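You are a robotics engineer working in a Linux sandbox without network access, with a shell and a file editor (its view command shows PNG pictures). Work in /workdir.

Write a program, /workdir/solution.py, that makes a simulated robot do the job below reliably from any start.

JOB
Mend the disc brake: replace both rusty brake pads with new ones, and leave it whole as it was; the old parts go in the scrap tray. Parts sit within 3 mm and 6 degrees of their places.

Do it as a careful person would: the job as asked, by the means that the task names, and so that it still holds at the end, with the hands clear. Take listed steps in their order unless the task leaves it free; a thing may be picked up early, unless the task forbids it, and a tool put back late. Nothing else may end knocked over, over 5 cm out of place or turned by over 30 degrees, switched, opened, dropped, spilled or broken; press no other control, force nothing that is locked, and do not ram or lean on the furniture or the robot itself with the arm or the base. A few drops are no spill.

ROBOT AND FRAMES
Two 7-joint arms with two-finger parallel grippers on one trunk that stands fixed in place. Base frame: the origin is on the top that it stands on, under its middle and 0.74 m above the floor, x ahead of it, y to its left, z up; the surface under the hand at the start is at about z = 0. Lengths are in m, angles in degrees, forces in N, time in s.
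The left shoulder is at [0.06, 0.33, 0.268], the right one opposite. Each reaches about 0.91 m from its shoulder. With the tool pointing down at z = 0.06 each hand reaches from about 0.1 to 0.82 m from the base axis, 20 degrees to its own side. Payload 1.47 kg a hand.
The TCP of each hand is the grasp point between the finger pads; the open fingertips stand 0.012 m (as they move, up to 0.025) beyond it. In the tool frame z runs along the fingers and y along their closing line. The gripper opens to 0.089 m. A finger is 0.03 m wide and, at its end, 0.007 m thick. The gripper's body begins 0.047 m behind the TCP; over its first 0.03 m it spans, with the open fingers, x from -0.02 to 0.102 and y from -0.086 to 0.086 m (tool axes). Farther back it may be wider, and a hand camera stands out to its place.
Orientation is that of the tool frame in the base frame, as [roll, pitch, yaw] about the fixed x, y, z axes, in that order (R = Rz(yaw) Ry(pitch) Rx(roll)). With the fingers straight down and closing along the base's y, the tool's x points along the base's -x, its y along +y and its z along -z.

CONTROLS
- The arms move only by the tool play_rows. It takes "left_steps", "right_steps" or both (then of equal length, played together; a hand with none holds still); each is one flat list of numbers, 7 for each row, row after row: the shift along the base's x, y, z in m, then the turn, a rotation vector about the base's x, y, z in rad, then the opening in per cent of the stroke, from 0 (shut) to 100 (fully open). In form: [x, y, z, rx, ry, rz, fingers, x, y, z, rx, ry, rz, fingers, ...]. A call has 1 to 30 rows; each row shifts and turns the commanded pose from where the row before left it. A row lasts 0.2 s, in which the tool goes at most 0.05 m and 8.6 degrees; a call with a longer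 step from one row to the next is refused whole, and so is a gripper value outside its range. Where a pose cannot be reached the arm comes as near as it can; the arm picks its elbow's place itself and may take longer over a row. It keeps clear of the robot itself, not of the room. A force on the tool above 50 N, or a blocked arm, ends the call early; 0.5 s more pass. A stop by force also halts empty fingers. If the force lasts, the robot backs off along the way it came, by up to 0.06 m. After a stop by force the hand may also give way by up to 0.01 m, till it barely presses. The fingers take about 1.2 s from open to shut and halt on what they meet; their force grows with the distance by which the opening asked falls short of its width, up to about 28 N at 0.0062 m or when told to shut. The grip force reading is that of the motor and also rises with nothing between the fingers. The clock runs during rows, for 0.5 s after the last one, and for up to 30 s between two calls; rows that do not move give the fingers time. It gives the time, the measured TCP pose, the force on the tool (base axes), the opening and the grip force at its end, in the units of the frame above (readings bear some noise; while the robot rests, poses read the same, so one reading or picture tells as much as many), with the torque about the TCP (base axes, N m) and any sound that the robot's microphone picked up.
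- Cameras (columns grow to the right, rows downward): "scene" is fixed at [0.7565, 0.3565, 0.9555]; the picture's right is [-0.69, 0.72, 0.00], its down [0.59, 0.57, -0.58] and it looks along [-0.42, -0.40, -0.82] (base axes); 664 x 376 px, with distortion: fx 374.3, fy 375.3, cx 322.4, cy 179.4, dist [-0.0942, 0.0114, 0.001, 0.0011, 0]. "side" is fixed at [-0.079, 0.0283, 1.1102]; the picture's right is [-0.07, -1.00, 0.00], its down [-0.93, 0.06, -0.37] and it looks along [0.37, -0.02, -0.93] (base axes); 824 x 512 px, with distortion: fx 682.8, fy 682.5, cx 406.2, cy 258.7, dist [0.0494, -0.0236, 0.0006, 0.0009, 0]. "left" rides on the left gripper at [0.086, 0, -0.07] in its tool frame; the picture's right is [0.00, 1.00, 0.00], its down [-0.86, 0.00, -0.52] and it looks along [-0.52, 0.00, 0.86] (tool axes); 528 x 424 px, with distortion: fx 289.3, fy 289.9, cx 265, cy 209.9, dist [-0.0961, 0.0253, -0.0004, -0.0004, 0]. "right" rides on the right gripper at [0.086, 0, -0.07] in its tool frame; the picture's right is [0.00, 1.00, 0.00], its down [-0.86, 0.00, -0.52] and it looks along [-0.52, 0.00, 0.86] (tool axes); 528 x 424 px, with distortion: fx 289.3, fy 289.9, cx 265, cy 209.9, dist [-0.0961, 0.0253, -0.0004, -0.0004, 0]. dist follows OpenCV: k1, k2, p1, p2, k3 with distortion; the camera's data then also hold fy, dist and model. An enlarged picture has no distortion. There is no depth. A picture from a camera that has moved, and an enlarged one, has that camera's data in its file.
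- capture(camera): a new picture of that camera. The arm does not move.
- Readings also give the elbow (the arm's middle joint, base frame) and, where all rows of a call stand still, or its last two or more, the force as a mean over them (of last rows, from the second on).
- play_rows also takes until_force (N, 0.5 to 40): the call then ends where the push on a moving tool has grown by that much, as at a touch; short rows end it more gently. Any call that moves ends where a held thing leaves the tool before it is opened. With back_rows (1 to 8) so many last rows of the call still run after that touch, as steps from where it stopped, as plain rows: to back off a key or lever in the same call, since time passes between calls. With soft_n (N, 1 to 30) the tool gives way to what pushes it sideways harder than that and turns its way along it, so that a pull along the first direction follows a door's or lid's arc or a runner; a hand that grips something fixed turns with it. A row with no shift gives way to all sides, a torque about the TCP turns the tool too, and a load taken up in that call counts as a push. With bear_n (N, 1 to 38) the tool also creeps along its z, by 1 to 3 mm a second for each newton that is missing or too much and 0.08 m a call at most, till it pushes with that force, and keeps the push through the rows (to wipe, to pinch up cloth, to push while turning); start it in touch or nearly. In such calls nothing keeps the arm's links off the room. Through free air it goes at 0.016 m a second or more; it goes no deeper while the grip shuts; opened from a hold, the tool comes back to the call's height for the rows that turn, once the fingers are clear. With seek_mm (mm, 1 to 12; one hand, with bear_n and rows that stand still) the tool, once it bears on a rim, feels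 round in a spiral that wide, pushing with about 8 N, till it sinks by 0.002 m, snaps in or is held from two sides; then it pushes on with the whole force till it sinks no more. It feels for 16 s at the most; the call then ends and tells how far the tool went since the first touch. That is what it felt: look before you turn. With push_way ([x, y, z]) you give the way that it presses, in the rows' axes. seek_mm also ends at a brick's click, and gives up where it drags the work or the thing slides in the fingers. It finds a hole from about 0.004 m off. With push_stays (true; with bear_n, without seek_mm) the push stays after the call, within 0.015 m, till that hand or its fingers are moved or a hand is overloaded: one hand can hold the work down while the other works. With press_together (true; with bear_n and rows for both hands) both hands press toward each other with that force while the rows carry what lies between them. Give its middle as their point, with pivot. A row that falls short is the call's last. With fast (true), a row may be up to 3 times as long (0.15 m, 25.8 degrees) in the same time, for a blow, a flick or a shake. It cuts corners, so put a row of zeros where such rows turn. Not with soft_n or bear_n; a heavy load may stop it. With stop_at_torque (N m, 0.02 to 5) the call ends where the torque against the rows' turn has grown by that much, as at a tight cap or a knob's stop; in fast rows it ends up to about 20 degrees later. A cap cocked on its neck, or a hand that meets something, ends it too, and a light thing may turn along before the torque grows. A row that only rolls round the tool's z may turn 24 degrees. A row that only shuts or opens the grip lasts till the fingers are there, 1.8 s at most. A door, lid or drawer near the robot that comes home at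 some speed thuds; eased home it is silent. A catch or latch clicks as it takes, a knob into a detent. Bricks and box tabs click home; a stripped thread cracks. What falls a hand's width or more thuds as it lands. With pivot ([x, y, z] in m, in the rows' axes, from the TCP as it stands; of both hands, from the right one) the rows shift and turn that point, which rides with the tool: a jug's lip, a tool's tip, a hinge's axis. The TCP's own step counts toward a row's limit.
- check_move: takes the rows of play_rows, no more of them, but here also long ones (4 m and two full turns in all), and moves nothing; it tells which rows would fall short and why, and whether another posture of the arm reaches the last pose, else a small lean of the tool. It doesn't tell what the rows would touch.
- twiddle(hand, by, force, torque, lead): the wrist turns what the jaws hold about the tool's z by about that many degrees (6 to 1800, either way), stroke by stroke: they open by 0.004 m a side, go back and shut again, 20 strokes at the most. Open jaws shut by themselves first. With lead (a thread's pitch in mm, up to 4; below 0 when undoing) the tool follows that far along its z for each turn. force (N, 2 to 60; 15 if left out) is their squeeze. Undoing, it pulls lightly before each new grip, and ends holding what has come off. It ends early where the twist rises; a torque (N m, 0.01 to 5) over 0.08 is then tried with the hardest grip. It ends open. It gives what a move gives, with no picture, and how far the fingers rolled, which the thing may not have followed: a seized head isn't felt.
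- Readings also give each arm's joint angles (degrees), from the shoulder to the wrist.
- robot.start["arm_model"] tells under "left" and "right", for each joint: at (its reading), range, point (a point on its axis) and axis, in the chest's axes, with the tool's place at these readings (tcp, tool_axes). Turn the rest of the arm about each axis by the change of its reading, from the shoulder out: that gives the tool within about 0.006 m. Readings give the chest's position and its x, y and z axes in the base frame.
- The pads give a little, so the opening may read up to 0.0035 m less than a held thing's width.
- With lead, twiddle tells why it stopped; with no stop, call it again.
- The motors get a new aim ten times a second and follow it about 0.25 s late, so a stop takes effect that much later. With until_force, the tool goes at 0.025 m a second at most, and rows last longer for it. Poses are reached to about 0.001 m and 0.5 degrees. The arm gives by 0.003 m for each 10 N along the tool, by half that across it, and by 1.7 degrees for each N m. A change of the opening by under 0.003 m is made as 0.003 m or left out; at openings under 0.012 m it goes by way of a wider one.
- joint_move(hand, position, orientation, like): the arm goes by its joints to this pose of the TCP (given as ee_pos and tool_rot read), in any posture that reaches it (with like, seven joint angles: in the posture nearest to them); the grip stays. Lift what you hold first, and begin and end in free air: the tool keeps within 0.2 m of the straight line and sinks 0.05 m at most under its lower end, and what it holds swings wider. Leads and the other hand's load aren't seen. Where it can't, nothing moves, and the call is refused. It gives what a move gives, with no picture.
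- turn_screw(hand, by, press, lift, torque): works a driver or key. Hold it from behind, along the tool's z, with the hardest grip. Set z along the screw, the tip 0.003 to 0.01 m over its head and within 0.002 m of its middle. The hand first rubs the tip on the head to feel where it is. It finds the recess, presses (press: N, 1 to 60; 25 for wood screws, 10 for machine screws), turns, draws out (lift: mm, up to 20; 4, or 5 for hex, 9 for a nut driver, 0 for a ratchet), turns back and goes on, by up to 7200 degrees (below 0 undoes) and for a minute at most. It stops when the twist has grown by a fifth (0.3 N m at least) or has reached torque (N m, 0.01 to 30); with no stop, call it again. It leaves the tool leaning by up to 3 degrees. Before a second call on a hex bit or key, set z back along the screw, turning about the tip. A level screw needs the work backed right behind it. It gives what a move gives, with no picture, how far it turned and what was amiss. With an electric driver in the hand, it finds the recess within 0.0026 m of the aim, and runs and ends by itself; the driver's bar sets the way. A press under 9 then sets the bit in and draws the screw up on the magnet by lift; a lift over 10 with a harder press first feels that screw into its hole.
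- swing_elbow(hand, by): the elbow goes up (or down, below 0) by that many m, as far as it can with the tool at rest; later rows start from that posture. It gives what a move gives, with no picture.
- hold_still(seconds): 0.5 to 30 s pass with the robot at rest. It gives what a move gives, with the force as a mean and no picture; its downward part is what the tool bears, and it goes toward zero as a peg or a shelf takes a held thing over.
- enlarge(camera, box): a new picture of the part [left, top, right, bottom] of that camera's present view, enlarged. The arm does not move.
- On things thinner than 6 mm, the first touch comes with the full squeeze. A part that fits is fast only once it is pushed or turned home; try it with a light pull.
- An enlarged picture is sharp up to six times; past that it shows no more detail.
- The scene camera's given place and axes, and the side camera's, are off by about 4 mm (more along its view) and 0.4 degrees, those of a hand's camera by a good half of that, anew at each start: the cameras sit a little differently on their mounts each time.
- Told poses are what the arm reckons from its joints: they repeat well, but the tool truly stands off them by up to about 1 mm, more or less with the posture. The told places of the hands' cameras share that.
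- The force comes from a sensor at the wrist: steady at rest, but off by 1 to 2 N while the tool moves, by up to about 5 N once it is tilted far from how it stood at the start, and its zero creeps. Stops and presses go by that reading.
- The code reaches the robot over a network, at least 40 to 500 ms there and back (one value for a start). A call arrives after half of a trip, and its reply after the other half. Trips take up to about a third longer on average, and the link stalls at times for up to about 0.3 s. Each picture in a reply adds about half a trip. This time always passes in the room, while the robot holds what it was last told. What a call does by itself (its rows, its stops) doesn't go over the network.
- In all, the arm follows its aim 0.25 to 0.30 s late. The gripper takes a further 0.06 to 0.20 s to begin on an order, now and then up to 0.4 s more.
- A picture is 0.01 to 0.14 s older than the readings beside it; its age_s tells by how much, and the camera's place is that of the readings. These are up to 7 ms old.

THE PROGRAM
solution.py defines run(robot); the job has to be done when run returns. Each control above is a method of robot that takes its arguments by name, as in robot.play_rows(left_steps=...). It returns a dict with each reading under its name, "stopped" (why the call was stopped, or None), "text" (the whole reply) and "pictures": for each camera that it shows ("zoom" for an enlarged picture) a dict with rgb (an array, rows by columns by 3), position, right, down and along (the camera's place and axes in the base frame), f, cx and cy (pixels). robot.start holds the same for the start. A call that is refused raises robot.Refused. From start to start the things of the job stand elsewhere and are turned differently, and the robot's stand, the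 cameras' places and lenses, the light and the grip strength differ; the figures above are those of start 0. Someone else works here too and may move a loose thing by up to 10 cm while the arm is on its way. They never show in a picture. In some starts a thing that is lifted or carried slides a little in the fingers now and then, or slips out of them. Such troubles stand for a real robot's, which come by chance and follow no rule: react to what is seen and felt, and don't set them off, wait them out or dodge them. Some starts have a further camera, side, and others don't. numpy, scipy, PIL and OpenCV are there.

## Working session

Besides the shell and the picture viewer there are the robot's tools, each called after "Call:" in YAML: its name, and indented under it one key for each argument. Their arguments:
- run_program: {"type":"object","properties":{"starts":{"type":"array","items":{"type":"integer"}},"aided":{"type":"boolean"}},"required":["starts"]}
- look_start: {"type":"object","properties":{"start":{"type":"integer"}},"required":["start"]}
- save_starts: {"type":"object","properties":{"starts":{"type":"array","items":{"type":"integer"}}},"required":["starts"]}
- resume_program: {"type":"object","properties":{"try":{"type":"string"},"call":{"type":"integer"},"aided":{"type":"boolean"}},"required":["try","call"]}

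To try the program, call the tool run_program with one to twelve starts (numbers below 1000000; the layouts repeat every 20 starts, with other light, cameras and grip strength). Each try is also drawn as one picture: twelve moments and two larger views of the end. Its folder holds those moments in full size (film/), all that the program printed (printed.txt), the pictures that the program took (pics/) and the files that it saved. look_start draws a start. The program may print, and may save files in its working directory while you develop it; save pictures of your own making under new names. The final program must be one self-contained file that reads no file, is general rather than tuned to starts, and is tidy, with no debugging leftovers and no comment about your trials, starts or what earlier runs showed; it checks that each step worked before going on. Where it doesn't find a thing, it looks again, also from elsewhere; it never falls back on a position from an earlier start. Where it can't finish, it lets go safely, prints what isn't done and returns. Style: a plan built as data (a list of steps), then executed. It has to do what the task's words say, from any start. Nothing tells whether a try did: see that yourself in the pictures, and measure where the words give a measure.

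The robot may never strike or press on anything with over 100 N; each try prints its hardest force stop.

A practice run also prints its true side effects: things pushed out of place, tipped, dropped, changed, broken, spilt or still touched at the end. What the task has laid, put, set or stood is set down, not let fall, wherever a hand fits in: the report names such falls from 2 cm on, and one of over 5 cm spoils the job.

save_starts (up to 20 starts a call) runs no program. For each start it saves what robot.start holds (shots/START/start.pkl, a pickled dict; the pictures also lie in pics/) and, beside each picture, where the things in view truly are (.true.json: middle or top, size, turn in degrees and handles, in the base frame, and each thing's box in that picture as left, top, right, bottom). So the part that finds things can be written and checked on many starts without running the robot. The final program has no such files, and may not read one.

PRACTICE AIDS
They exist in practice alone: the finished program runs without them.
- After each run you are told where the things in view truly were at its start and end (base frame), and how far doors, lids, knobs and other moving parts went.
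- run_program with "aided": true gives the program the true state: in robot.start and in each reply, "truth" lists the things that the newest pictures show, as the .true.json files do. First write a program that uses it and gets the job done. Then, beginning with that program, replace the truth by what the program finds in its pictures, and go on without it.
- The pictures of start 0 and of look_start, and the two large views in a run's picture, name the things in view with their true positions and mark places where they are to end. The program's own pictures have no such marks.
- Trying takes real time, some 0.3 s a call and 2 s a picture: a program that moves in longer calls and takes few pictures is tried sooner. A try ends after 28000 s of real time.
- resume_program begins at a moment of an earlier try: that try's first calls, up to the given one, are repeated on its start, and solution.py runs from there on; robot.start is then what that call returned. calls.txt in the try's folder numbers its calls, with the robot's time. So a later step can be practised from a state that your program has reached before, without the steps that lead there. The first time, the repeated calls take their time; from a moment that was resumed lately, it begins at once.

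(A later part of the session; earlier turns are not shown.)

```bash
                vantage = pose(place[:3, 3] * [1, 1, 0], heading(place[:3, 0])) @ thing.vantage
                while clearance(self.seen, carry(vantage, self.points())) < 0.015 and vantage[2, 3] < 0.35:
                    vantage = shifted(vantage, z=0.02)
                self.travel(vantage)
                view = self.look(carry(place, thing.aim), thing.zoom)
                found = thing.find(view, place[:3, 3], 0.15)
                if not found:
                    break
                before, place = place, found[0]
                self.seen[thing] = place
                if gap_between(before, place) < 0.02 and angle_between(before, place) < 15:
                    return place, view
        raise Trouble(f"{thing.name} was not found")

    def find_fallen(self, part, wanted):
        """Looks for a part wherever it may have fallen, till two views agree on a placement that is wanted."""
        tried = []
        for glimpse in self.sightings(part.glimpse, [] if self.lost_at is None else [self.overhead(self.lost_at)], 20):
            spot = carry(glimpse, part.glimpse.pattern.anchor)
            vantages = [self.overhead(spot, aside) for aside in (-0.06, 0.06)]
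            if any(np.linalg.norm(spot - other) < part.reach for other in tried) or not all(map(self.reaches, vantages)):
                continue
            tried.append(spot)
            views = []
            for vantage in vantages:
                self.travel(vantage)
                views.append(self.look(spot, part.zoom))
            for placement, score in part.pattern.search(views, part.turns, part.heights, spot, 1.7 * part.reach, 20):
                log("   fallen", part.name, par(placement), round(score, 2))  #DBG
                if score < part.enough:
                    break
                if wanted(placement):
                    return placement, views[-1]
        raise Trouble(f"{part.name} was not found")


EOF
python3 - <<'EOF'
s=open('/workdir/src/35_things.py').read()
s=s.replace('''    `glimpse` shows where it may lie; `pattern` is then tried there in all of the `turns` and `heights`.
''','''    `glimpse` shows where it may lie, to within `reach`; `pattern` is then tried there, in views enlarged by `zoom`,
    in all of the `turns` and `heights`.
''').replace('''    glimpse: Thing
    pattern: Pattern
''','''    glimpse: Thing
    reach: float
    zoom: float
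    pattern: Pattern
''').replace('''range(1)), pad_pattern(colour, 0.007),
                0.6, turns,''','''range(1)), 0.07, 1.2,
                pad_pattern(colour, 0.007), 0.6, turns,''').replace("PIN_POINTS, LYING_PIN, PIN_LOOK, 0.6,","PIN_POINTS, LYING_PIN, 0.02, 2.4, PIN_LOOK, 0.6,")
open('/workdir/src/35_things.py','w').write(s)

s=open('/workdir/src/50_steps.py').read()
a=s.index('DEEP_PIN_GRIP, LOW'); b=s.index('def shows_lining')
s=s[:a]+'''BEHIND_PIN = tool_at((-0.0155, 0, 0.015))
PIN_FORCE, PIN_ROCK, PIN_PRESS = 13, 18, 34
PIN_HALF_OUT, PIN_BINDS, PIN_FREE = 0.028, 0.044, 0.056
GIVE_ALONG, GIVE_ACROSS = 0.0005, 0.00015


'''+s[b:]
a=s.index('def share('); b=s.index('class Job')
s=s[:a]+'''def lies_within(holder, placement, point, half_x, half_y):
    return np.all(np.abs(carry(inv(holder) @ placement, point)[:2]) < (half_x, half_y))


def same_pad(first, second):
    return np.linalg.norm(carry(first, (0, 0, TAB_MIDDLE)) - carry(second, (0, 0, TAB_MIDDLE))) < 0.012


'''+s[b:]
s=s.replace('''        self.empty_slots = list(PAD_SEATS)
''','''        self.empty_slots = list(PAD_SEATS)
        self.failed_grips = []
''',1)
s=s.replace('''                self.seen[thing] = found[0]
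''','''                self.seen[thing] = found[0]
        if BRAKE in self.seen:
            self.seen[TABS] = self.seen[BRAKE]
''')
s=s.replace("self.seen[BRAKE] = self.brake_for[hand] = brake","self.seen[BRAKE] = self.seen[TABS] = self.brake_for[hand] = brake")
s=s.replace("LOOSE_PIN","LYING_PIN")
s=s.replace("if np.all(np.abs(carry(inv(dish) @ pin, (0.012, 0, 0))) < (0.073, 0.043, 1))]","if lies_within(dish, pin, PIN_LOOK.anchor, 0.073, 0.043)]")
a=s.index('    @staticmethod\n    def measure_pad'); b=s.index('    # -- checks')
s=s[:a]+'''    @staticmethod
    def measure_pad(hand):
        """Finds where the pad sits in the fingers; it may have slid in them or swung about the grip."""
        pattern, cue = hand.load.part.pattern, GREEN if hand.load.part is NEW_PAD else RUST_ON_YELLOW
        view = hand.look(carry(hand.held, (0, 0, 0.05)), 1.3)
        grip, looks = hand.tool @ pose((0, 0, GRIP_DEPTH)), pattern.looks([view], hand.held[:3, 3])
        slides = grid(np.arange(-0.012, 0.013, 0.003), [0], np.arange(-0.009, 0.025, 0.003)) @ grip[:3, :3].T
        guesses = []
        for swing in range(-45, 46, 5):
            swung = grip @ pose(pitch=swing) @ inv(grip) @ hand.held
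            scores = pattern.scores(looks, swung, slides) - 3 * np.linalg.norm(slides, axis=1) - 0.002 * abs(swing)
            guesses.append((scores.max(), shifted(swung, *slides[scores.argmax()])))
        guesses = [hand.held] + [guess for _, guess in sorted(guesses, key=lambda entry: -entry[0])]
        model = pad_edges(cue, shows_lining(hand.held, view.origin), held=True)
        pad, support = best_fit(model, view, guesses, (0.005, 0.002, 0.005, 1, 5, 2), 0.82)
        log("pad in hand", par(inv(hand.held) @ pad), par(pad), "tool", par(inv(pad) @ hand.tool), support)  #DBG
        if support < 0.45:
            raise Trouble("the pad in the fingers is not seen clearly")
        hand.load.placement = inv(hand.tool) @ pad

'''+s[b:]
s=s.replace('''        hand.locate(TRAY)
        return self.scrapped >= count
''','''        hand.open()
        tray, view = hand.locate(TRAY)
        covered = 1 - share(view, yellow, carry(tray, TRAY_FLOOR))
        log("tray covered", covered)  #DBG
        return covered > 0.18 * count
''')
s=s.replace("(0.002, 0.001, 0.003, 1, 1, 1))\n            there","(0.0003, 0.001, 0.003, 1, 0.2, 0.5))\n            there")
s=s.replace("gap_between(pad, brake @ seat) > 0.004","gap_between(pad, brake @ seat) > 0.003")
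s=s.replace('''    # -- pins
''','''    # -- fallen parts

    def room_for(self, tool, grip):
        """How clear the opened hand stays, on its last way to a pose, of the bench and of what stands on it."""
        points = hand_points(grip.width + grip.play)
        tips = points[:, 2] > fingertips(grip.width + grip.play) - 0.006
        way = carry(tool, np.concatenate([points[~tips], carry(APPROACH, points)]))
        tips = carry(tool, points[tips]) + (0, 0, 0.002)
        return min(clearance(self.seen, way, [TABS]) - 0.003, way[:, 2].min(),
                   clearance(self.seen, tips, [TABS]), tips[:, 2].min())

    def choose_grip(self, hand, part, placement):
        """The plainest grip for which there is room and reach."""
        def drawbacks(grip):
            tool = placement @ grip.tool
            lean = np.degrees(np.arccos(np.clip(-tool[2, 2], -1, 1)))
            outreach = carry(tool, (0.1, 0, -0.07))[0] - tool[0, 3]
            return (lean + 60 * grip.makeshift + 50 * outreach + 100 * self.failed_grips.count(grip)
                    + 40 * (not 8 < hand.wound(tool) < 352) - 40000 * min(0, self.room_for(tool, grip)))

        for grip in sorted(part.grips, key=drawbacks)[:8]:
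            if self.room_for(placement @ grip.tool, grip) > -0.003 and hand.reaches(placement @ grip.tool):
                log("grip", part.grips.index(grip), grip.width, grip.makeshift, par(placement @ grip.tool), self.room_for(placement @ grip.tool, grip))  #DBG
                return grip
        raise Trouble(f"{part.name} lies where the fingers cannot get at it")

    def retrieve(self, hand, part, wanted):
        """Picks up a fallen part; one that lies awkwardly is first shifted into the open."""
        for _ in range(3):
            placement, view = hand.find_fallen(part, wanted)
            if part is PIN:
                placement = pose(placement[:3, 3], heading(placement[:3, 0]), -np.degrees(np.arcsin(placement[2, 0])))
            elif shows_lining(placement, view.origin) == (share(view, part.colour, carry(placement, PAD_BACK)) > 0.5):
                placement = placement @ pose(yaw=180)
            hand.lost_at = carry(placement, part.points.mean(0))
            grip = self.choose_grip(hand, part, placement)
            self.failed_grips.append(grip)
            ready = placement @ grip.tool @ APPROACH
            above = shifted(ready, z=max(0.02, 0.17 - ready[2, 3]))
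            hand.open(grip.width + grip.play)
            hand.travel(above)
            if not hand.feel(ready, 6):
                hand.move(above)
                raise Trouble(f"the hand met something on its way to {part.name}")
            hand.pick(part, placement, grip)
            hand.move(ready, 0.004)
            self.failed_grips.clear()
            if not grip.makeshift:
                return hand.move(above, 0.006)
            self.set_down(hand)
        raise Trouble(f"{part.name} could not be gripped as the job needs")

    def retrieve_pad(self, hand, part, wanted):
        """Picks up a fallen pad by its tab, and leans the hand so that the pad's weight swings it in line."""
        self.retrieve(hand, part, wanted)
        side = np.sign(hand.load.placement[0, 3]) if abs(hand.load.placement[0, 3]) > 0.05 else 0
        upright = tool_at(hand.tool[:3, 3], tool_yaw(hand.tool))
        upright = shifted(upright, z=max(0, (0.33 if clearance(self.seen, carry(upright, SWING_ROOM)) < 0 else 0.2) - upright[2, 3]))
        hand.move(shifted(hand.tool, z=upright[2, 3] - hand.tool[2, 3]), 0.01)
        hand.move(upright @ pose(pitch=30 * side))
        hand.play([np.zeros(6)] * 10)
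        hand.move(upright)
        if side:
            turned = carry(inv(hand.load.placement), (0, 0, -0.1))[0] * side > 0
            hand.load.placement = inv(tab_grip(0, turned).tool @ pose((0, 0, -0.006)))

    def set_down(self, hand):
        """Puts the load on the bench, as it hangs, where there is most room."""
        part, middle = hand.load.part, carry(hand.held, hand.load.part.points.mean(0))
        middle[2] = carry(hand.held, part.points)[:, 2].min()
        moves = [pose(spot, yaw) @ pose(-middle) for spot in OPEN_SPOTS for yaw in range(0, 360, 45)]
        points = np.concatenate([carry(hand.tool, hand.points()), carry(hand.held @ part.grips[0].tool, hand_points(0.03))]
                                if part is PIN else [carry(hand.tool, hand.points())])
        for move in sorted(moves, key=lambda move: -min(0.06, clearance(self.seen, carry(move, points)))):
            if 20 < hand.wound(move @ hand.tool) < 340 and hand.reaches(move @ hand.tool):
                over = shifted(move @ hand.tool, z=0.03)
                hand.travel(over)
                hand.feel(shifted(over, z=-0.05), 3, 0.003)
                hand.lost_at = carry(move, middle)
                return hand.let_go()
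        raise Trouble(f"there is no room to set {part.name} down")

    def retrieve_pin(self, hand, stray_only):
        def wanted(pin):
            return not (stray_only and lies_within(self.seen[DISH], pin, PIN_LOOK.anchor, 0.073, 0.043))

        self.retrieve(hand, PIN, wanted)

    # -- pins
''')
s=s.replace('''        hand.move(shifted(pin @ DEEP_PIN_GRIP, z=0.09))
        hand.pick("a pin", PIN_POINTS, pin, DEEP_PIN_GRIP, HEAD_WIDTH)
''','''        hand.move(shifted(pin @ DEEP_PIN_GRIP.tool, z=0.09))
        hand.pick(PIN, pin, DEEP_PIN_GRIP)
''')
s=s.replace('''            raise Trouble("no retrieval yet")
        self.grip_pin_in_hole(hand, seat, out)
        if out < PIN_FREE:
''','''            return self.retrieve_pin(hand, stray_only=True)
        self.grip_pin_in_hole(hand, seat, out)
        if out < PIN_BINDS:
''')
s=s.replace("        hand.let_go(0.008)\n","        hand.let_go()\n").replace("hand.let_go(0.016)","hand.let_go()")
s=s.replace('''        _, pins = self.look_in_dish(hand)
        if not pins:
            raise Trouble("no retrieval yet")
        hand.move(shifted(pins[0] @ LOW_PIN_GRIP, z=0.06))
        hand.pick("a pin", PIN_POINTS, pins[0], LOW_PIN_GRIP, HEAD_WIDTH, play=0.009)
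''','''        pins = self.look_in_dish(hand)[1] if hand.lost_at is None else []
        pins = [pin for pin in pins if self.room_for(pin @ DISH_PIN_GRIP.tool, DISH_PIN_GRIP) > 0.001]
        if not pins:
            return self.retrieve_pin(hand, stray_only=False)
        hand.lost_at = pins[0][:3, 3]
        hand.travel(pins[0] @ DISH_PIN_GRIP.tool @ APPROACH)
        hand.pick(PIN, pins[0], DISH_PIN_GRIP)
''')
s=s.replace("hand.feel(standing_out(PIN_FREE), 8)","hand.feel(standing_out(PIN_BINDS), 8)")
s=s.replace('''            raise Trouble("no retrieval yet")
        grip = tab_grip(-35, shows_lining(pad, view.origin))
        hand.move(shifted(pad @ grip, z=0.09))
        hand.pick("a rusty pad", PAD_POINTS, pad, grip, TAB_WIDTH, play=0.016)
        hand.move(shifted(pad @ grip, z=0.04), 0.006)
        hand.move(shifted(pad @ grip, z=0.09), 0.012)

    scrapped = 0
''','''            return self.retrieve_pad(hand, RUSTY_PAD, lambda found: not (
                place == "near" and same_pad(found, brake @ PAD_SEATS["far"])
                or lies_within(self.seen[TRAY], found, (0, 0, 0.04), 0.105, 0.06)))
        grip = tab_grip(-35, shows_lining(pad, view.origin))
        hand.travel(shifted(pad @ grip.tool @ APPROACH, z=0.03))
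        hand.pick(RUSTY_PAD, pad, grip)
        hand.move(shifted(pad @ grip.tool, z=0.04), 0.006)
        hand.move(shifted(pad @ grip.tool, z=0.09), 0.012)
''')
s=s.replace("self.measure_pad(hand, RUST_ON_YELLOW)","self.measure_pad(hand)").replace("self.measure_pad(hand, GREEN)","self.measure_pad(hand)").replace("        self.scrapped += 1\n","")
s=s.replace('''        self.measure_brake(hand)
        rough, view = hand.locate(RACKED_PAD)
''','''        brake, _ = self.measure_brake(hand)
        if hand.lost_at is not None:
            others = [brake @ seat for place, seat in PAD_SEATS.items() if place not in self.empty_slots]
            return self.retrieve_pad(hand, NEW_PAD, lambda found: not any(
                same_pad(found, other) for other in (*others, self.seen[RACKED_PAD])))
        rough, view = hand.locate(RACKED_PAD)
''')
s=s.replace('''        self.seen[RACKED_PAD] = pad @ pose((RACK_PITCH * (-1 if lining else 1), 0, 0))
        pad = pad @ pose(yaw=180 * lining)
''','''        pad = pad @ pose(yaw=180 * lining)
        self.seen[RACK] = pad @ pose((RACK_PITCH / 2, 0, -0.01))
''')
s=s.replace('''        hand.travel(shifted(pad @ grip, z=0.05))
        hand.pick("a new pad", PAD_POINTS, pad, grip, TAB_WIDTH, play=0.016)
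''','''        hand.travel(pad @ grip.tool @ APPROACH)
        hand.pick(NEW_PAD, pad, grip)
        self.seen[RACKED_PAD] = RACKED_PAD.faced(pad @ pose((RACK_PITCH, 0, 0)))
''')
s=s.replace("part.colour","part.pattern.layers[0][0]")
s=s.replace('''GIVE_ALONG, GIVE''','''OPEN_SPOTS = grid([0.2, 0.16, 0.24], [0, -0.06, 0.06, -0.12, 0.12], [0])
SWING_ROOM = grid(*[np.linspace(-0.12, 0.12, 13)] * 2, [0.0, 0.04, 0.08, 0.12])
TRAY_FLOOR = grid(np.linspace(-0.095, 0.095, 30), np.linspace(-0.052, 0.052, 16), [0.012])
GIVE_ALONG, GIVE''',1)
open('/workdir/src/50_steps.py','w').write(s)
s=open('/workdir/src/60_plan.py').read()
s=s.replace("ATTEMPTS = 3","ATTEMPTS = 5")
open('/workdir/src/60_plan.py','w').write(s)
s=open('/workdir/dbg.py').read()
s=s.replace("isinstance(v,Thing)}","isinstance(v,(Thing,Part))}").replace("isinstance(o,Thing)","isinstance(o,(Thing,Part))").replace("isinstance(o,(Load,View))","isinstance(o,(Load,View,Grip))")
s=s.replace("for k,v in vars(h).items() if k not in('robot','readings')}","for k,v in vars(h).items() if k not in('robot','readings','rest','lookouts')}")
open('/workdir/dbg.py','w').write(s)
EOF
python3 build.py; python3 - <<'EOF'
import sys; sys.path.insert(0,'/workdir')
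from dev import *
for g in (FALLEN_PIN_GRIPS[0],FALLEN_PIN_GRIPS[3],FALLEN_PIN_GRIPS[5],FALLEN_PIN_GRIPS[31],FALLEN_PIN_GRIPS[37]):
    P=carry(g.tool,hand_points(g.width)[:18]); low=P[P[:,2]<P[:,2].min()+1e-4]
    print(par(g.tool),g.width,low.mean(0),low.min(0),low.max(0))
print(len(FALLEN_PIN_GRIPS),len(FALLEN_PAD_GRIPS),len(NEW_PAD.turns))
EOF
```

```text
1450 lines
[  5.    -0.    21.19 180.     0.   180.  ] 0.014 [ 0.005  0.    -0.003] [-0.006 -0.014 -0.003] [ 0.016  0.014 -0.003]
[  9.43  -0.    23.45 180.    30.   180.  ] 0.014 [ 0.012  0.    -0.003] [ 0.012 -0.014 -0.003] [ 0.012  0.014 -0.003]
[ 14.57  -0.    23.45 180.   -30.   180.  ] 0.014 [ 0.012  0.    -0.003] [ 0.012 -0.014 -0.003] [ 0.012  0.014 -0.003]
[  12.     11.     27.59 -180.      0.    -90.  ] 0.024 [0.012 0.011 0.004] [-0.007 -0.     0.004] [0.031 0.022 0.004]
[ 12.    -2.27  29.93 180.    30.   -90.  ] 0.024 [0.012 0.    0.004] [-0.007 -0.     0.004] [0.031 0.    0.004]
43 76 696
```

```bash
cd /workdir && ls && wc -l src/*.py && cat src/00_head.py src/10_geometry.py src/20_engine.py
```

```text
build.py
dbg.py
dev.py
geo.py
lib0.py
lst.py
mont.py
pics
runs
shots
solution.py
src
src_v1
src_v2
start0
t_a.py
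t_b.py
t_c.py
t_f.py
t_g.py
t_h.py
t_h2.py
t_p.py
t_s.py
tr.py
v
x.py
   12 src/00_head.py
   56 src/10_geometry.py
  168 src/20_engine.py
  108 src/25_search.py
   39 src/30_models.py
  224 src/35_things.py
  279 src/40_hands.py
  428 src/50_steps.py
   76 src/60_plan.py
 1390 total
"""Replaces both pads of the disc brake: pins out, rusty pads to the scrap tray, new pads in, pins back."""

from dataclasses import dataclass, field
from itertools import chain, product

import cv2
import numpy as np
from numpy.linalg import inv
from scipy.ndimage import map_coordinates
from scipy.spatial.transform import Rotation


# ---------------------------------------------------------------- geometry

def pose(at=(0, 0, 0), yaw=0, pitch=0, roll=0):
    """A 4 x 4 placement; the angles are in degrees."""
    matrix = np.eye(4)
    matrix[:3, :3] = Rotation.from_euler("xyz", [roll, pitch, yaw], degrees=True).as_matrix()
    matrix[:3, 3] = at
    return matrix


def twist(values):
    """The placement for a shift and a rotation vector."""
    matrix = pose(values[:3])
    matrix[:3, :3] = Rotation.from_rotvec(values[3:]).as_matrix()
    return matrix


def shifted(placement, x=0, y=0, z=0):
    """The placement moved along the base's axes."""
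    return pose((x, y, z)) @ placement


def carry(placement, points):
    return np.asarray(points, float) @ placement[:3, :3].T + placement[:3, 3]


def heading(direction):
    return np.degrees(np.arctan2(direction[1], direction[0]))


def wrap(angle, low=-180, period=360):
    return (angle - low) % period + low


def angle_between(first, second):
    return np.degrees(Rotation.from_matrix(first[:3, :3].T @ second[:3, :3]).magnitude())


def gap_between(first, second):
    return np.linalg.norm(first[:3, 3] - second[:3, 3])


def unit(vectors):
    return vectors / np.linalg.norm(vectors, axis=-1, keepdims=True)


def grid(xs, ys, zs):
    return np.stack(np.meshgrid(xs, ys, zs), -1).reshape(-1, 3).astype(float)


def frame(half_x, half_y, z, spacing=0.015):
    """Points round a level rectangle."""
    xs, ys = (np.linspace(-half, half, round(2 * half / spacing) + 1) for half in (half_x, half_y))
    return np.concatenate([grid(xs, [-half_y, half_y], [z]), grid([-half_x, half_x], ys[1:-1], [z])])


# ---------------------------------------------------------------- pictures and model fitting

class View:
    """A picture and its camera, with the camera's own shift and colour cast taken out."""

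    def __init__(self, picture, shift=(0, 0, 0), gain=(1, 1, 1)):
        self.axes = np.array([picture[name] for name in ("right", "down", "along")], float)
        self.origin = np.asarray(picture["position"], float) + np.asarray(shift) @ self.axes
        self.focal = np.array([picture["f"], picture.get("fy", picture["f"])], float)
        self.centre = np.array([picture["cx"], picture["cy"]], float)
        self.dist = np.asarray(picture.get("dist", np.zeros(5)), float)
        self.rgb = np.asarray(picture["rgb"], np.float32) * np.float32(gain) / 255
        self.size = np.array(self.rgb.shape[1::-1])

    def project(self, points):
        local = (points - self.origin) @ self.axes.T
        depth = np.maximum(local[..., 2], 1e-3)
        x, y = (np.clip(local[..., i] / depth, -1.5, 1.5) for i in (0, 1))
        k1, k2, p1, p2, k3 = self.dist
        r2 = x * x + y * y
        radial = 1 + r2 * (k1 + r2 * (k2 + r2 * k3))
        bent = np.stack([x * radial + 2 * p1 * x * y + p2 * (r2 + 2 * x * x),
                         y * radial + 2 * p2 * x * y + p1 * (r2 + 2 * y * y)], -1)
        return bent * self.focal + self.centre

    def shows(self, pixels):
        return np.all((pixels > 2) & (pixels < self.size - 3), -1)


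def sample(image, pixels):
    return map_coordinates(image, [pixels[..., 1], pixels[..., 0]], order=1, mode="nearest")


@dataclass
class Edges:
    """Points along a model's edges. `cue` weighs red, green and blue so that the body is the higher side."""
    at: np.ndarray
    along: np.ndarray
    out: np.ndarray
    cue: tuple
    faces: np.ndarray = None

    def seen_from(self, eye):
        """Which points count from this eye: the outline if their two faces are known, else all."""
        if self.faces is None:
            return np.ones(len(self.at), bool)
        facing = np.einsum("nkj,nj->nk", self.faces, unit(eye - self.at)) > 0
        return facing[:, 0] != facing[:, 1]

    def placed(self, placement):
        turn = placement[:3, :3].T
        faces = None if self.faces is None else self.faces @ turn
        return Edges(carry(placement, self.at), self.along @ turn, self.out @ turn, self.cue, faces)

    def where(self, keep):
        keep = keep(*self.at.T)
        faces = None if self.faces is None else self.faces[keep]
        return Edges(self.at[keep], self.along[keep], self.out[keep], self.cue, faces)


def lines(segments, cue, spacing=0.002):
    """Edges from segments (start, end, outward direction) or (start, end, face normal, face normal)."""
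    rows = []
    for start, end, *normals in segments:
        start, end = np.array(start, float), np.array(end, float)
        count = max(1, round(np.linalg.norm(end - start) / spacing))
        rows += [(start + (end - start) * (i + 0.5) / count, unit(end - start), np.sum(normals, 0), normals)
                 for i in range(count)]
    at, along, out, faces = (np.array(column, float) for column in zip(*rows))
    return Edges(at, along, unit(out), cue, faces if faces.shape[1] == 2 else None)


def prism(outline, back, front, cue, spacing=0.002):
    """The edges of an anticlockwise (y, z) outline drawn out along x."""
    sides = [unit(np.array([0, b[1] - a[1], a[0] - b[0]])) for a, b in zip(outline, np.roll(outline, -1, 0))]
    segments = []
    for i, (a, b) in enumerate(zip(outline, np.roll(outline, -1, 0))):
        segments += [((back, *a), (back, *b), sides[i], (-1, 0, 0)),
                     ((front, *a), (front, *b), sides[i], (1, 0, 0))]
        if np.cross(sides[i - 1], sides[i])[0] > 0:
            segments.append(((back, *a), (front, *a), sides[i - 1], sides[i]))
    return lines(segments, cue, spacing)


def circle(radius, count=24):
    angles = np.arange(count) * 2 * np.pi / count
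    return radius * np.stack([np.cos(angles), np.sin(angles)], 1)


def ring(radius, x, cue, facing=0):
    """A round edge about the x axis, whose body lies inside it and, if `facing`, behind it."""
    points = circle(radius, count=48)
    return lines([((x, *a), (x, *b), (facing, *unit(a + b))) for a, b in zip(points, np.roll(points, -1, 0))], cue)


def mirrored(half):
    """A whole anticlockwise outline from its +y half, listed from the bottom up."""
    return np.array(half + [(-y, z) for y, z in reversed(half)], float)


def find_edges(view, edges, placement, reach):
    """Looks across each visible edge point, within `reach` m, for the step that its cue describes.

    Returns the points, their normals in the picture, the pixels found and the number of points tried.
    """
    world = edges.placed(placement)
    pixels = view.project(world.at)
    keep = world.seen_from(view.origin) & view.shows(pixels)
    at, pixels = world.at[keep], pixels[keep]
    tangent = unit(view.project(at + 1e-4 * world.along[keep]) - pixels + 1e-9)
    normal = tangent[:, ::-1] * [1, -1]
    normal *= np.where(np.sum((view.project(at + 1e-4 * world.out[keep]) - pixels) * normal, 1) < 0, -1, 1)[:, None]
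    span = max(2.5, reach * view.focal[0] / np.linalg.norm(world.at.mean(0) - view.origin))
    offsets = np.arange(-np.ceil(span) - 2, np.ceil(span) + 2.1, 0.5)
    image = cv2.GaussianBlur(view.rgb @ np.float32(edges.cue), (0, 0), 0.7)
    across = pixels[:, None] + offsets[None, :, None] * normal[:, None]
    profile = sum(sample(image, across + slide * tangent[:, None]) for slide in (-1, 0, 1)) / 3
    drop, offsets = profile[:, :-4] - profile[:, 4:], offsets[2:-2]
    peak = (drop[:, 1:-1] >= drop[:, :-2]) & (drop[:, 1:-1] > drop[:, 2:])
    merit = np.where(peak, drop[:, 1:-1], 0) * np.exp(-0.5 * (offsets[1:-1] / span) ** 2)
    rows, best = np.arange(len(at)), merit.argmax(1) + 1
    low, top, high = (drop[rows, best + i] for i in (-1, 0, 1))
    offset = offsets[best] + 0.25 * (high - low) / np.maximum(2 * top - low - high, 1e-6)
    good = (merit[rows, best - 1] > 0) & (top > 0.035)
    return edges.at[keep][good], normal[good], (pixels + offset[:, None] * normal)[good], len(at)


def fit(model, views, guess, freedom, reaches=(0.006, 0.004, 0.002, 0.001, 0.001)):
    """Moves a model until its edges lie on the pictures' edges.

    `freedom` is how far it may be expected to move from the guess, along (m) and about (degrees) its own
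    axes. Returns the placement and the share of the edge points that the pictures bear out.
    """
    scale = np.concatenate([freedom[:3], np.radians(freedom[3:])])
    values, support = np.zeros(6), 0.0
    for reach in reaches:
        found = [(view, *find_edges(view, edges, guess @ twist(values * scale), reach))
                 for view in views for edges in model]
        tried = sum(entry[4] for entry in found)

        def misses(trial):
            placement = guess @ twist(trial * scale)
            return np.concatenate([np.sum((view.project(carry(placement, at)) - pixels) * normal, 1)
                                   for view, at, normal, pixels, _ in found])

        for _ in range(4):
            miss = misses(values)
            if len(miss) < 12:
                return guess, 0.0
            slope = np.stack([(misses(values + 0.01 * step) - miss) / 0.01 for step in np.eye(6)], 1)
            spread = max(0.6, 1.5 * np.median(np.abs(miss)))
            weight = min(1, 200 / len(miss)) / spread ** 2 / (1 + (miss / spread) ** 2 / 2) ** 2
            values = values - np.linalg.solve(slope.T @ (slope * weight[:, None]) + np.eye(6),
                                              slope.T @ (weight * miss) + values)
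        support = np.sum(np.abs(misses(values)) < 1.5) / tried
    return guess @ twist(values * scale), support


def best_fit(model, view, guesses, freedom, enough=0.9):
    """The best fit from any of the guesses, which are tried in turn until one is good enough."""
    best = (None, -1.0)
    for guess in guesses:
        best = max(best, fit(model, [view], guess, freedom), key=lambda entry: entry[1])
        if best[1] >= enough:
            break
    return best
```

```bash
cd /workdir && cat src/25_search.py src/30_models.py src/35_things.py
```

```text
def ramp(values, low, high):
    return np.clip((values - low) / (high - low), 0, 1)


def hue_mask(view, hue, width, saturation):
    h, s, v = cv2.split(cv2.cvtColor(cv2.GaussianBlur(view.rgb, (0, 0), 0.7), cv2.COLOR_RGB2HSV))
    return (ramp(np.abs(wrap(h - hue)), width + 4, width - 4) * ramp(s, saturation - 0.1, saturation + 0.1)
            * ramp(v, 0.05, 0.1))


def red(view):
    return hue_mask(view, -3, 15, 0.3)


def green(view):
    return hue_mask(view, 140, 35, 0.35)


def rusty(view):
    return hue_mask(view, 24, 10, 0.45)


def yellow(view):
    return hue_mask(view, 50, 14, 0.45)


def tray_yellow(view):
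    """Yellow, with what may hide the tray (dark fingers, a rusty pad) counted as half."""
    hidden = np.maximum(rusty(view), ramp(view.rgb.max(2), 0.3, 0.2))
    return np.maximum(yellow(view), 0.5 * hidden)


def brass(view):
    return hue_mask(view, 47, 15, 0.3)


def contrast(view):
    grey = cv2.GaussianBlur(view.rgb.mean(2), (0, 0), 0.7)
    window = np.ones((3, 3), np.uint8)
    high, low = cv2.dilate(grey, window), cv2.erode(grey, window)
    return ramp((high - low) / (high + 0.15), 0.05, 0.16)


@dataclass
class Pattern:
    """How a thing looks. Each layer is (mask, weight, points); `anchor` is a point on the first layer's colour."""
    layers: list
    anchor: tuple
    step: float

    def looks(self, views, point):
        """Each view with its masks, blurred to suit the pattern's step at that point."""
        looks = []
        for view in views:
            blur = max(0.7, 0.4 * self.step * view.focal[0] / np.linalg.norm(view.origin - point))
            looks.append((view, {mask: cv2.GaussianBlur(mask(view), (0, 0), blur) for mask, _, _ in self.layers}))
        return looks

    def scores(self, looks, placement, shifts=np.zeros((1, 3))):
        """How well the pictures agree with the placement at each of the shifts: 1 at best, 0 for nothing."""
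        total = 0
        for (view, masks), (mask, weight, points) in product(looks, self.layers):
            pixels = view.project(carry(placement, points) + shifts[:, None])
            total = total + weight * np.where(view.shows(pixels), sample(masks[mask], pixels), 0.3).mean(1)
        return total / len(looks)

    def polish(self, looks, placement, axes):
        """Climbs the score by ever smaller shifts along (0 to 2) and turns about (3 to 5) the base's axes."""
        moves = np.diag([self.step] * 3 + [min(0.15, 20 * self.step)] * 3)[axes]
        score = self.scores(looks, placement)[0]
        for size in (1, 1, 1, 0.5, 0.5, 0.5, 0.25, 0.25, 0.125):
            for move in np.concatenate([moves, -moves]) * size:
                middle = pose(carry(placement, self.anchor))
                trial = middle @ twist(move) @ inv(middle) @ placement
                trial_score = self.scores(looks, trial)[0]
                if trial_score > score:
                    placement, score = trial, trial_score
        return placement, score

    def search(self, views, turns, heights, near, radius, count):
        """The best placements, with their scores, for any of the turns and any of the anchor's heights.

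        Given one height, the thing stays level; given more, it is free to settle any way up.
        """
        span = np.arange(-radius, radius, self.step)
        spots = grid(span + near[0], span + near[1], heights)
        looks = self.looks(views, (near[0], near[1], np.mean(heights)))
        for view, masks in looks:
            pixels = view.project(spots)
            spots = spots[view.shows(pixels) & (sample(masks[self.layers[0][0]], pixels) > 0.3)]
        if not len(spots):
            return []
        turns = [shifted(turn, *-carry(turn, self.anchor)) for turn in turns]
        table = np.array([self.scores(looks, turn, spots) for turn in turns])
        found = []
        while len(found) < count and table.max() > 0:
            turn, spot = np.unravel_index(table.argmax(), table.shape)
            axes = [0, 1, 5] if len(heights) == 1 else list(range(6))
            found.append(self.polish(looks, shifted(turns[turn], *spots[spot]), axes))
            table[:, np.linalg.norm(spots - spots[spot], axis=1) < 0.013] = 0
        return sorted(found, key=lambda entry: -entry[1])


def share(view, colour, points):
    """How much of a colour the view has at the points."""
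    return sample(colour(view), view.project(points)).mean()


# ---------------------------------------------------------------- the things, in their own frames

DARK = (-0.33, -0.33, -0.33)
GREEN = (-0.7, 1, -0.3)
BRASS = (0, 1, -1)
RUST_ON_YELLOW = (0.6, -1, 0.3)

TOOL_DOWN = pose(roll=180, yaw=180)
CAMERA_ON_TOOL = pose((0.086, 0, -0.07), yaw=90, roll=-31.15)
OPEN_FINGERS = [lines([segment for side in (-1, 1) for segment in (
    ((0.0115, side * 0.04435, 0.0115), (-0.0105, side * 0.04435, 0.0115), (0, -side, 1)),
    ((-0.0142, side * 0.04435, 0.0076), (-0.0142, side * 0.04435, -0.0194), (-1, -side, 0)),
    ((0.0135, side * 0.047, 0.0134), (0.0135, side * 0.051, 0.0134), (0, 0, 1)),
    ((0.0155, side * 0.0517, 0.0106), (0.0155, side * 0.0517, -0.0014), (0, side, 0)),
    ((0.0155, side * 0.0526, -0.0054), (0.0155, side * 0.0526, -0.0214), (0, side, 0)))], DARK, 0.001)]


def tool_at(at, yaw=0, pitch=0):
    """The tool pointing down, then leaned and turned. At yaw 0 its camera is on the -x side."""
    return pose(at, yaw, pitch) @ TOOL_DOWN


def tool_yaw(tool):
    return heading(tool[:3, 1]) - 90


def on_tool(picture):
    """A hand camera's picture, placed in the tool's frame."""
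    right, down, along = CAMERA_ON_TOOL[:3, :3].T
    return dict(picture, position=CAMERA_ON_TOOL[:3, 3], right=right, down=down, along=along)


def camera_shift(pictures):
    """How far a hand's camera sits from its told place, in its own axes, judged by the open fingers."""
    fingers, support = fit(OPEN_FINGERS, [View(on_tool(picture)) for picture in pictures], pose(),
                           (0.003, 0.003, 0.003, 0, 0, 0), (0.006, 0.005, 0.003, 0.001, 0.001))
    return -fingers[:3, 3] @ CAMERA_ON_TOOL[:3, :3], support


# The brake: origin on the bench under the caliper, x along the pins away from their heads.
CALIPER_TOP = 0.162
CALIPER_OUTLINE = mirrored([(0.040, 0.083), (0.0657, 0.0734), (0.0779, 0.1029), (0.0779, 0.1374),
                            (0.0587, 0.1572), (0.040, CALIPER_TOP)])
CALIPER_EDGES = [
    prism(CALIPER_OUTLINE, -0.0399, 0.0399, (1, -1, 0), 0.003).where(
        lambda x, y, z: np.where(z > 0.1565, abs(y) > 0.02, (abs(y) > 0.042) & (x < 0.02))),
    lines([((end * 0.026, side * 0.019, CALIPER_TOP), (end * 0.026, side * 0.038, CALIPER_TOP), (-end, 0, 0))
           for end in (-1, 1) for side in (-1, 1)]
          + [((-0.018, side * 0.0403, CALIPER_TOP), (0.018, side * 0.0403, CALIPER_TOP), (0, -side, 0))
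             for side in (-1, 1)], (0.6, 0.2, 0.2))]
CALIPER_LOOK = Pattern([
    (red, 1, np.concatenate([grid([-0.036, -0.012, 0.012, 0.036], [-0.048, 0.048], [0.159]),
                             grid([-0.036, -0.012, 0.012, 0.036], [-0.073, 0.073], [0.141]),
                             grid([-0.033, 0.033], [-0.03, 0.03], [CALIPER_TOP])])),
    (red, -1, np.concatenate([grid([0.047], np.linspace(-0.06, 0.06, 7), [CALIPER_TOP]),
                              grid([-0.03, -0.01, 0.01, 0.03], [-0.085, 0.085], [0.14])]))],
    (-0.036, 0.048, 0.159), 0.005)

# A pad: origin in the middle of its plate's foot, x toward its lining, z toward its tab.
PAD_WIDTH, TAB_WIDTH, TAB_MIDDLE = 0.0796, 0.028, 0.0935
PAD_OUTLINE = mirrored([(0.0368, 0), (0.0398, 0.003), (0.0398, 0.0585), (0.0358, 0.0625), (0.017, 0.0625),
                        (0.0138, 0.0655), (0.0138, 0.1095), (0.0098, 0.1135)])
LINING_OUTLINE = mirrored([(0.0335, 0.002), (0.036, 0.0045), (0.036, 0.037), (0.020, 0.0425), (0.001, 0.0435)])
PAD_FACE = np.concatenate([grid([0], [-0.036, -0.02, -0.007, 0.007, 0.02, 0.036], [0.058]),
                           grid([0], [-0.01, 0.01], np.linspace(0.068, 0.108, 5))])
PAD_SURROUND = np.concatenate([grid([0], [-0.036, -0.028, 0.028, 0.036], [0.072]),
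                               grid([0], [-0.02, 0.02], np.linspace(0.075, 0.11, 4)),
                               grid([0], [-0.046, 0.046], [0.035, 0.047, 0.058]), grid([0], [-0.008, 0.008], [0.122])])
PAD_POINTS = grid([-0.0025, 0.0125], [-0.04, -0.02, 0, 0.02, 0.04], [0, 0.02, 0.04, 0.062])
TAB_ROOT = grid([-0.0025, 0.0025], [-0.009, 0, 0.009], [0.072, 0.078, 0.084])
RACK_PITCH = 0.076
PAD_BACK = grid([-0.0025], [-0.025, -0.012, 0.012, 0.025], [0.026, 0.034])


def pad_edges(cue, lining_shows=False, lowest=0, held=False):
    """A pad's outline above `lowest`, less what its lining or the fingers on its tab hide."""
    plate = prism(PAD_OUTLINE, -0.0025, 0.0025, cue).where(
        lambda x, y, z: (z >= max(lowest, 0.03 * lining_shows)) & ~(held & (z > 0.078) & (z < 0.113)))
    lining = prism(LINING_OUTLINE, 0.0025, 0.0125, DARK).where(lambda x, y, z: (z < 0.025) & (z >= lowest))
    return [plate, lining] if lining_shows and len(lining.at) else [plate]


def pad_pattern(colour, step=0.004):
    return Pattern([(colour, 1, PAD_FACE), (colour, -1, PAD_SURROUND)], (0, 0, 0.09), step)


# A pin: origin in the middle of its head's end, x toward its tip.
PIN_LENGTH, HEAD_LENGTH, HEAD_WIDTH, SHANK_WIDTH = 0.105, 0.024, 0.014, 0.0055
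PIN_POINTS = np.concatenate([grid([0, HEAD_LENGTH], [0], [-0.007]), grid(np.linspace(0.04, PIN_LENGTH, 6), [0], [-0.003])])
PIN_LOOK = Pattern([
    (brass, 0.6, grid(np.linspace(0.003, 0.021, 4), [-0.004, 0, 0.004], [0])),
    (brass, -0.8, np.concatenate([grid(np.linspace(0.002, 0.022, 4), [-0.0105, 0.0105], [0]),
                                  grid([-0.007, 0.031], [-0.005, 0.005], [0])])),
    (contrast, 0.4, grid(np.linspace(0.03, 0.1, 12), [-0.0015, 0.0015], [0])),
    (contrast, -0.2, grid(np.linspace(0.035, 0.1, 8), [-0.007, 0.007], [0]))],
    (0.012, 0, 0), 0.002)
HEAD_EDGES = [prism(circle(0.0068), 0.0006, HEAD_LENGTH, BRASS, 0.0012)]
GRIPPED_HEAD_EDGES = [ring(0.006, 0, BRASS).where(lambda x, y, z: z < 0.0045),
                      ring(0.007, HEAD_LENGTH, BRASS, 1).where(lambda x, y, z: z > 0.003)]

# The tray and the dish: origin on the bench under their middle, x along them.
FLOOR = 0.004
TRAY_LOOK = Pattern([
    (tray_yellow, 1, np.concatenate([frame(0.103, 0.06, 0.04), frame(0.06, 0.03, FLOOR, 0.03)])),
    (yellow, -1, frame(0.118, 0.076, 0.035))], (0, 0, FLOOR), 0.008)
DISH_LOOK = Pattern([
    (contrast, 1, frame(0.074, 0.044, 0.01, 0.01)),
    (contrast, -0.5, frame(0.086, 0.056, 0.005)),
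    (contrast, -0.3, frame(0.062, 0.032, 0.005))], (0.074, 0, 0.01), 0.004)


def walls(half_x, half_y, height, thickness):
    """The floor and walls of an open box, each as its lowest and highest corner."""
    x, y = half_x - thickness, half_y - thickness
    return [((-x, -y, 0), (x, y, FLOOR)),
            ((-half_x, -half_y, 0), (-x, half_y, height)), ((x, -half_y, 0), (half_x, half_y, height)),
            ((-half_x, -half_y, 0), (half_x, -y, height)), ((-half_x, y, 0), (half_x, half_y, height))]


BRAKE_BOXES = [((-0.07, -0.15, 0), (0.085, 0.15, 0.01)), ((-0.011, -0.132, 0), (0.011, 0.132, 0.1)),
               ((-0.042, -0.08, 0.07), (0.042, 0.08, CALIPER_TOP)), ((-0.065, -0.04, 0.085), (0.061, 0.04, 0.158)),
               ((-0.04, -0.06, 0), (0.085, 0.06, 0.085))]


@dataclass(eq=False)
class Thing:
    """Something that stands on the bench. `boxes` is the room that it takes up.

    It is looked for by its pattern, in its stance turned by any of the yaws; if it looks alike when turned half
    round, it is found with its x toward `facing`. `vantage` is the tool's pose for a close look at the point `aim`.
    """
    name: str
    boxes: list = ()
    pattern: Pattern = None
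    enough: float = 1
    stance: np.ndarray = field(default_factory=pose)
    yaws: range = range(0, 180, 5)
    facing: float = None
    vantage: np.ndarray = None
    aim: tuple = (0, 0, 0)
    zoom: float = 1

    def faced(self, placement):
        backward = self.facing is not None and abs(wrap(heading(placement[:3, 0]) - self.facing)) > 90
        return placement @ pose(yaw=180 * backward)

    def find(self, view, near, radius, slack=0.0, count=4):
        turns, height = [pose(yaw=yaw) @ self.stance for yaw in self.yaws], carry(self.stance, self.pattern.anchor)[2]
        found = []
        for placement, score in self.pattern.search([view], turns, [height], near, radius, count):
            if all(gap_between(placement, other) > 0.012 for other in found) and score > self.enough - slack - 0.1:  #DBG
                log("   find", self.name, par(placement), round(score, 2))  #DBG
            if score > self.enough - slack and all(gap_between(placement, other) > 0.012 for other in found):
                found.append(self.faced(placement))
        return found


BRAKE = Thing("the brake", BRAKE_BOXES, CALIPER_LOOK, 0.55, yaws=range(-42, 43, 6),
              vantage=tool_at((-0.04, 0, 0.275), pitch=-8), aim=(-0.045, 0, 0.15), zoom=1.5)
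DISH = Thing("the pin dish", walls(0.075, 0.045, 0.012, 0.002), DISH_LOOK, 0.55, yaws=range(0, 360, 5), facing=-90,
             vantage=tool_at((0.05, 0, 0.16), pitch=15))
TRAY = Thing("the scrap tray", walls(0.11, 0.0675, 0.045, 0.005), TRAY_LOOK, 0.62, facing=-90,
             vantage=tool_at((0.035, 0, 0.15), pitch=25))
RACKED_PAD = Thing("a new pad", (), pad_pattern(green), 0.88, pose((0, 0, 0.01)), facing=180,
                   vantage=tool_at((0, 0, 0.185), pitch=-20), aim=(0, 0, 0.07), zoom=1.4)
LYING_PIN = Thing("a pin", (), PIN_LOOK, 0.72, pose((0, 0, FLOOR + 0.0072), pitch=3), range(0, 360, 5))
RACK = Thing("the pad holder", [((-0.066, -0.066, 0), (0.066, 0.066, 0.006)), ((-0.05, -0.05, 0), (0.05, 0.05, 0.028))])
TABS = Thing("the tabs over the caliper", [((-0.026, -0.014, CALIPER_TOP), (0.026, 0.014, 0.21))])


def clearance(seen, points, ignoring=()):
    """The least distance from the points to the things seen; below 0 inside one of them."""
    least = np.inf
    for thing, placement in seen.items():
        local = carry(inv(placement), points)
        for low, high in () if thing in ignoring else thing.boxes:
            beyond = np.maximum(low - local, local - high)
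            least = min(least, (np.linalg.norm(np.maximum(beyond, 0), axis=1) + np.minimum(beyond.max(1), 0)).min())
    return least


# ---------------------------------------------------------------- the parts and the ways to grip them

STROKE = 0.089
GRIP_DEPTH = 0.013


def fingertips(opening):
    """How far the fingers reach beyond the TCP."""
    return 0.0245 - 0.0125 * (opening / STROKE) ** 2


@dataclass(eq=False)
class Grip:
    """The tool's pose in a part's frame, the part's width there, and how much wider the fingers open for it.

    The fingers may go `deeper` where there is room. A `makeshift` grip only serves to shift the part.
    """
    tool: np.ndarray
    width: float
    play: float
    deeper: float = 0
    makeshift: bool = False


def tab_grip(pitch, turned=False):
    """A grip on a pad's tab, with the camera on the side of the pad's back, or of its lining if `turned`."""
    return Grip(tool_at((0, 0, TAB_MIDDLE), 180 * turned, pitch) @ pose((0, 0, -GRIP_DEPTH)), TAB_WIDTH, 0.016)


def tip_grip(at, yaw, pitch, width, play, deeper, makeshift):
    """A grip with the lowest part of the fingertips at a point of the part."""
    corner = 0.011 * np.sign(pitch) * (abs(pitch) < 60)
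    return Grip(tool_at(at, yaw, pitch) @ pose((corner, 0, -fingertips(width))), width, play, deeper, makeshift)


DEEP_PIN_GRIP = Grip(tool_at((0.005, 0, 0.013)), HEAD_WIDTH, 0.012)
DISH_PIN_GRIP = Grip(tool_at((0.005, 0, 0.0195)), HEAD_WIDTH, 0.009)
FALLEN_PIN_GRIPS = [tip_grip((0.005, 0, -0.003), 0, 0, HEAD_WIDTH, 0.01, 0.007, False)] + [
    tip_grip(at, yaw + flip, pitch, width, 0.008, 0.005, True)
    for (at, yaw, width), flip, pitch in product((((0.012, 0, -0.003), 0, HEAD_WIDTH), ((0.05, 0, 0), 0, SHANK_WIDTH),
                                                  ((0.088, 0, 0.001), 0, SHANK_WIDTH)), (0, 180), (0, -15, -30, 15, 30))
] + [tip_grip((0.012, y, 0.004), yaw, pitch, HEAD_LENGTH, 0.01, 0.003, True)
     for (y, pitch), yaw in product(((0.011, 0), (-0.011, 0), (0, -15), (0, -30), (0, 15), (0, 30)), (90, -90))]
FALLEN_PAD_GRIPS = [
    Grip(tool_at((0, 0, z), flip, pitch) @ pose((0, 0, -fingertips(width))), width, play, 0.012, width > TAB_WIDTH)
    for (z, width, play), flip, pitch in product(((TAB_MIDDLE, TAB_WIDTH, 0.016), (0.03, PAD_WIDTH, 0.009)),
                                                 (0, 180), range(-135, 136, 15))]


@dataclass(eq=False)
class Part:
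    """Something that is carried, with points over its body, and how to find and grip it should it fall.

    `glimpse` shows where it may lie, to within `reach`; `pattern` is then tried there, in views enlarged by `zoom`,
    in all of the `turns` and `heights`.
    """
    name: str
    points: np.ndarray
    glimpse: Thing
    reach: float
    zoom: float
    pattern: Pattern
    enough: float
    turns: list
    heights: np.ndarray
    grips: list


def pad_part(name, colour):
    patch = Pattern([(colour, 1, grid([-0.007, 0.007], [-0.007, 0.007], [0]))], (0, 0, 0), 0.008)
    turns = [pose(yaw=way, pitch=tilt) @ pose(yaw=yaw, pitch=90) for tilt, ways in ((0, 1), (25, 6), (50, 10), (75, 12))
             for way in np.arange(ways) * 360 / ways for yaw in range(0, 360, 15)]
    return Part(name, PAD_POINTS, Thing(name, (), patch, 0.7, pose((0, 0, 0.02)), range(1)), 0.07, 1.2,
                pad_pattern(colour, 0.007), 0.6, turns, np.arange(0.005, 0.25, 0.02), FALLEN_PAD_GRIPS)


RUSTY_PAD, NEW_PAD = pad_part("a rusty pad", rusty), pad_part("a new pad", green)
PIN = Part("a pin", PIN_POINTS, LYING_PIN, 0.02, 2.4, PIN_LOOK, 0.6,
           [pose(yaw=yaw, pitch=pitch) for yaw, pitch in product(range(0, 360, 5), (3, 15, -10))],
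           np.arange(0.007, 0.04, 0.006), FALLEN_PIN_GRIPS)
```

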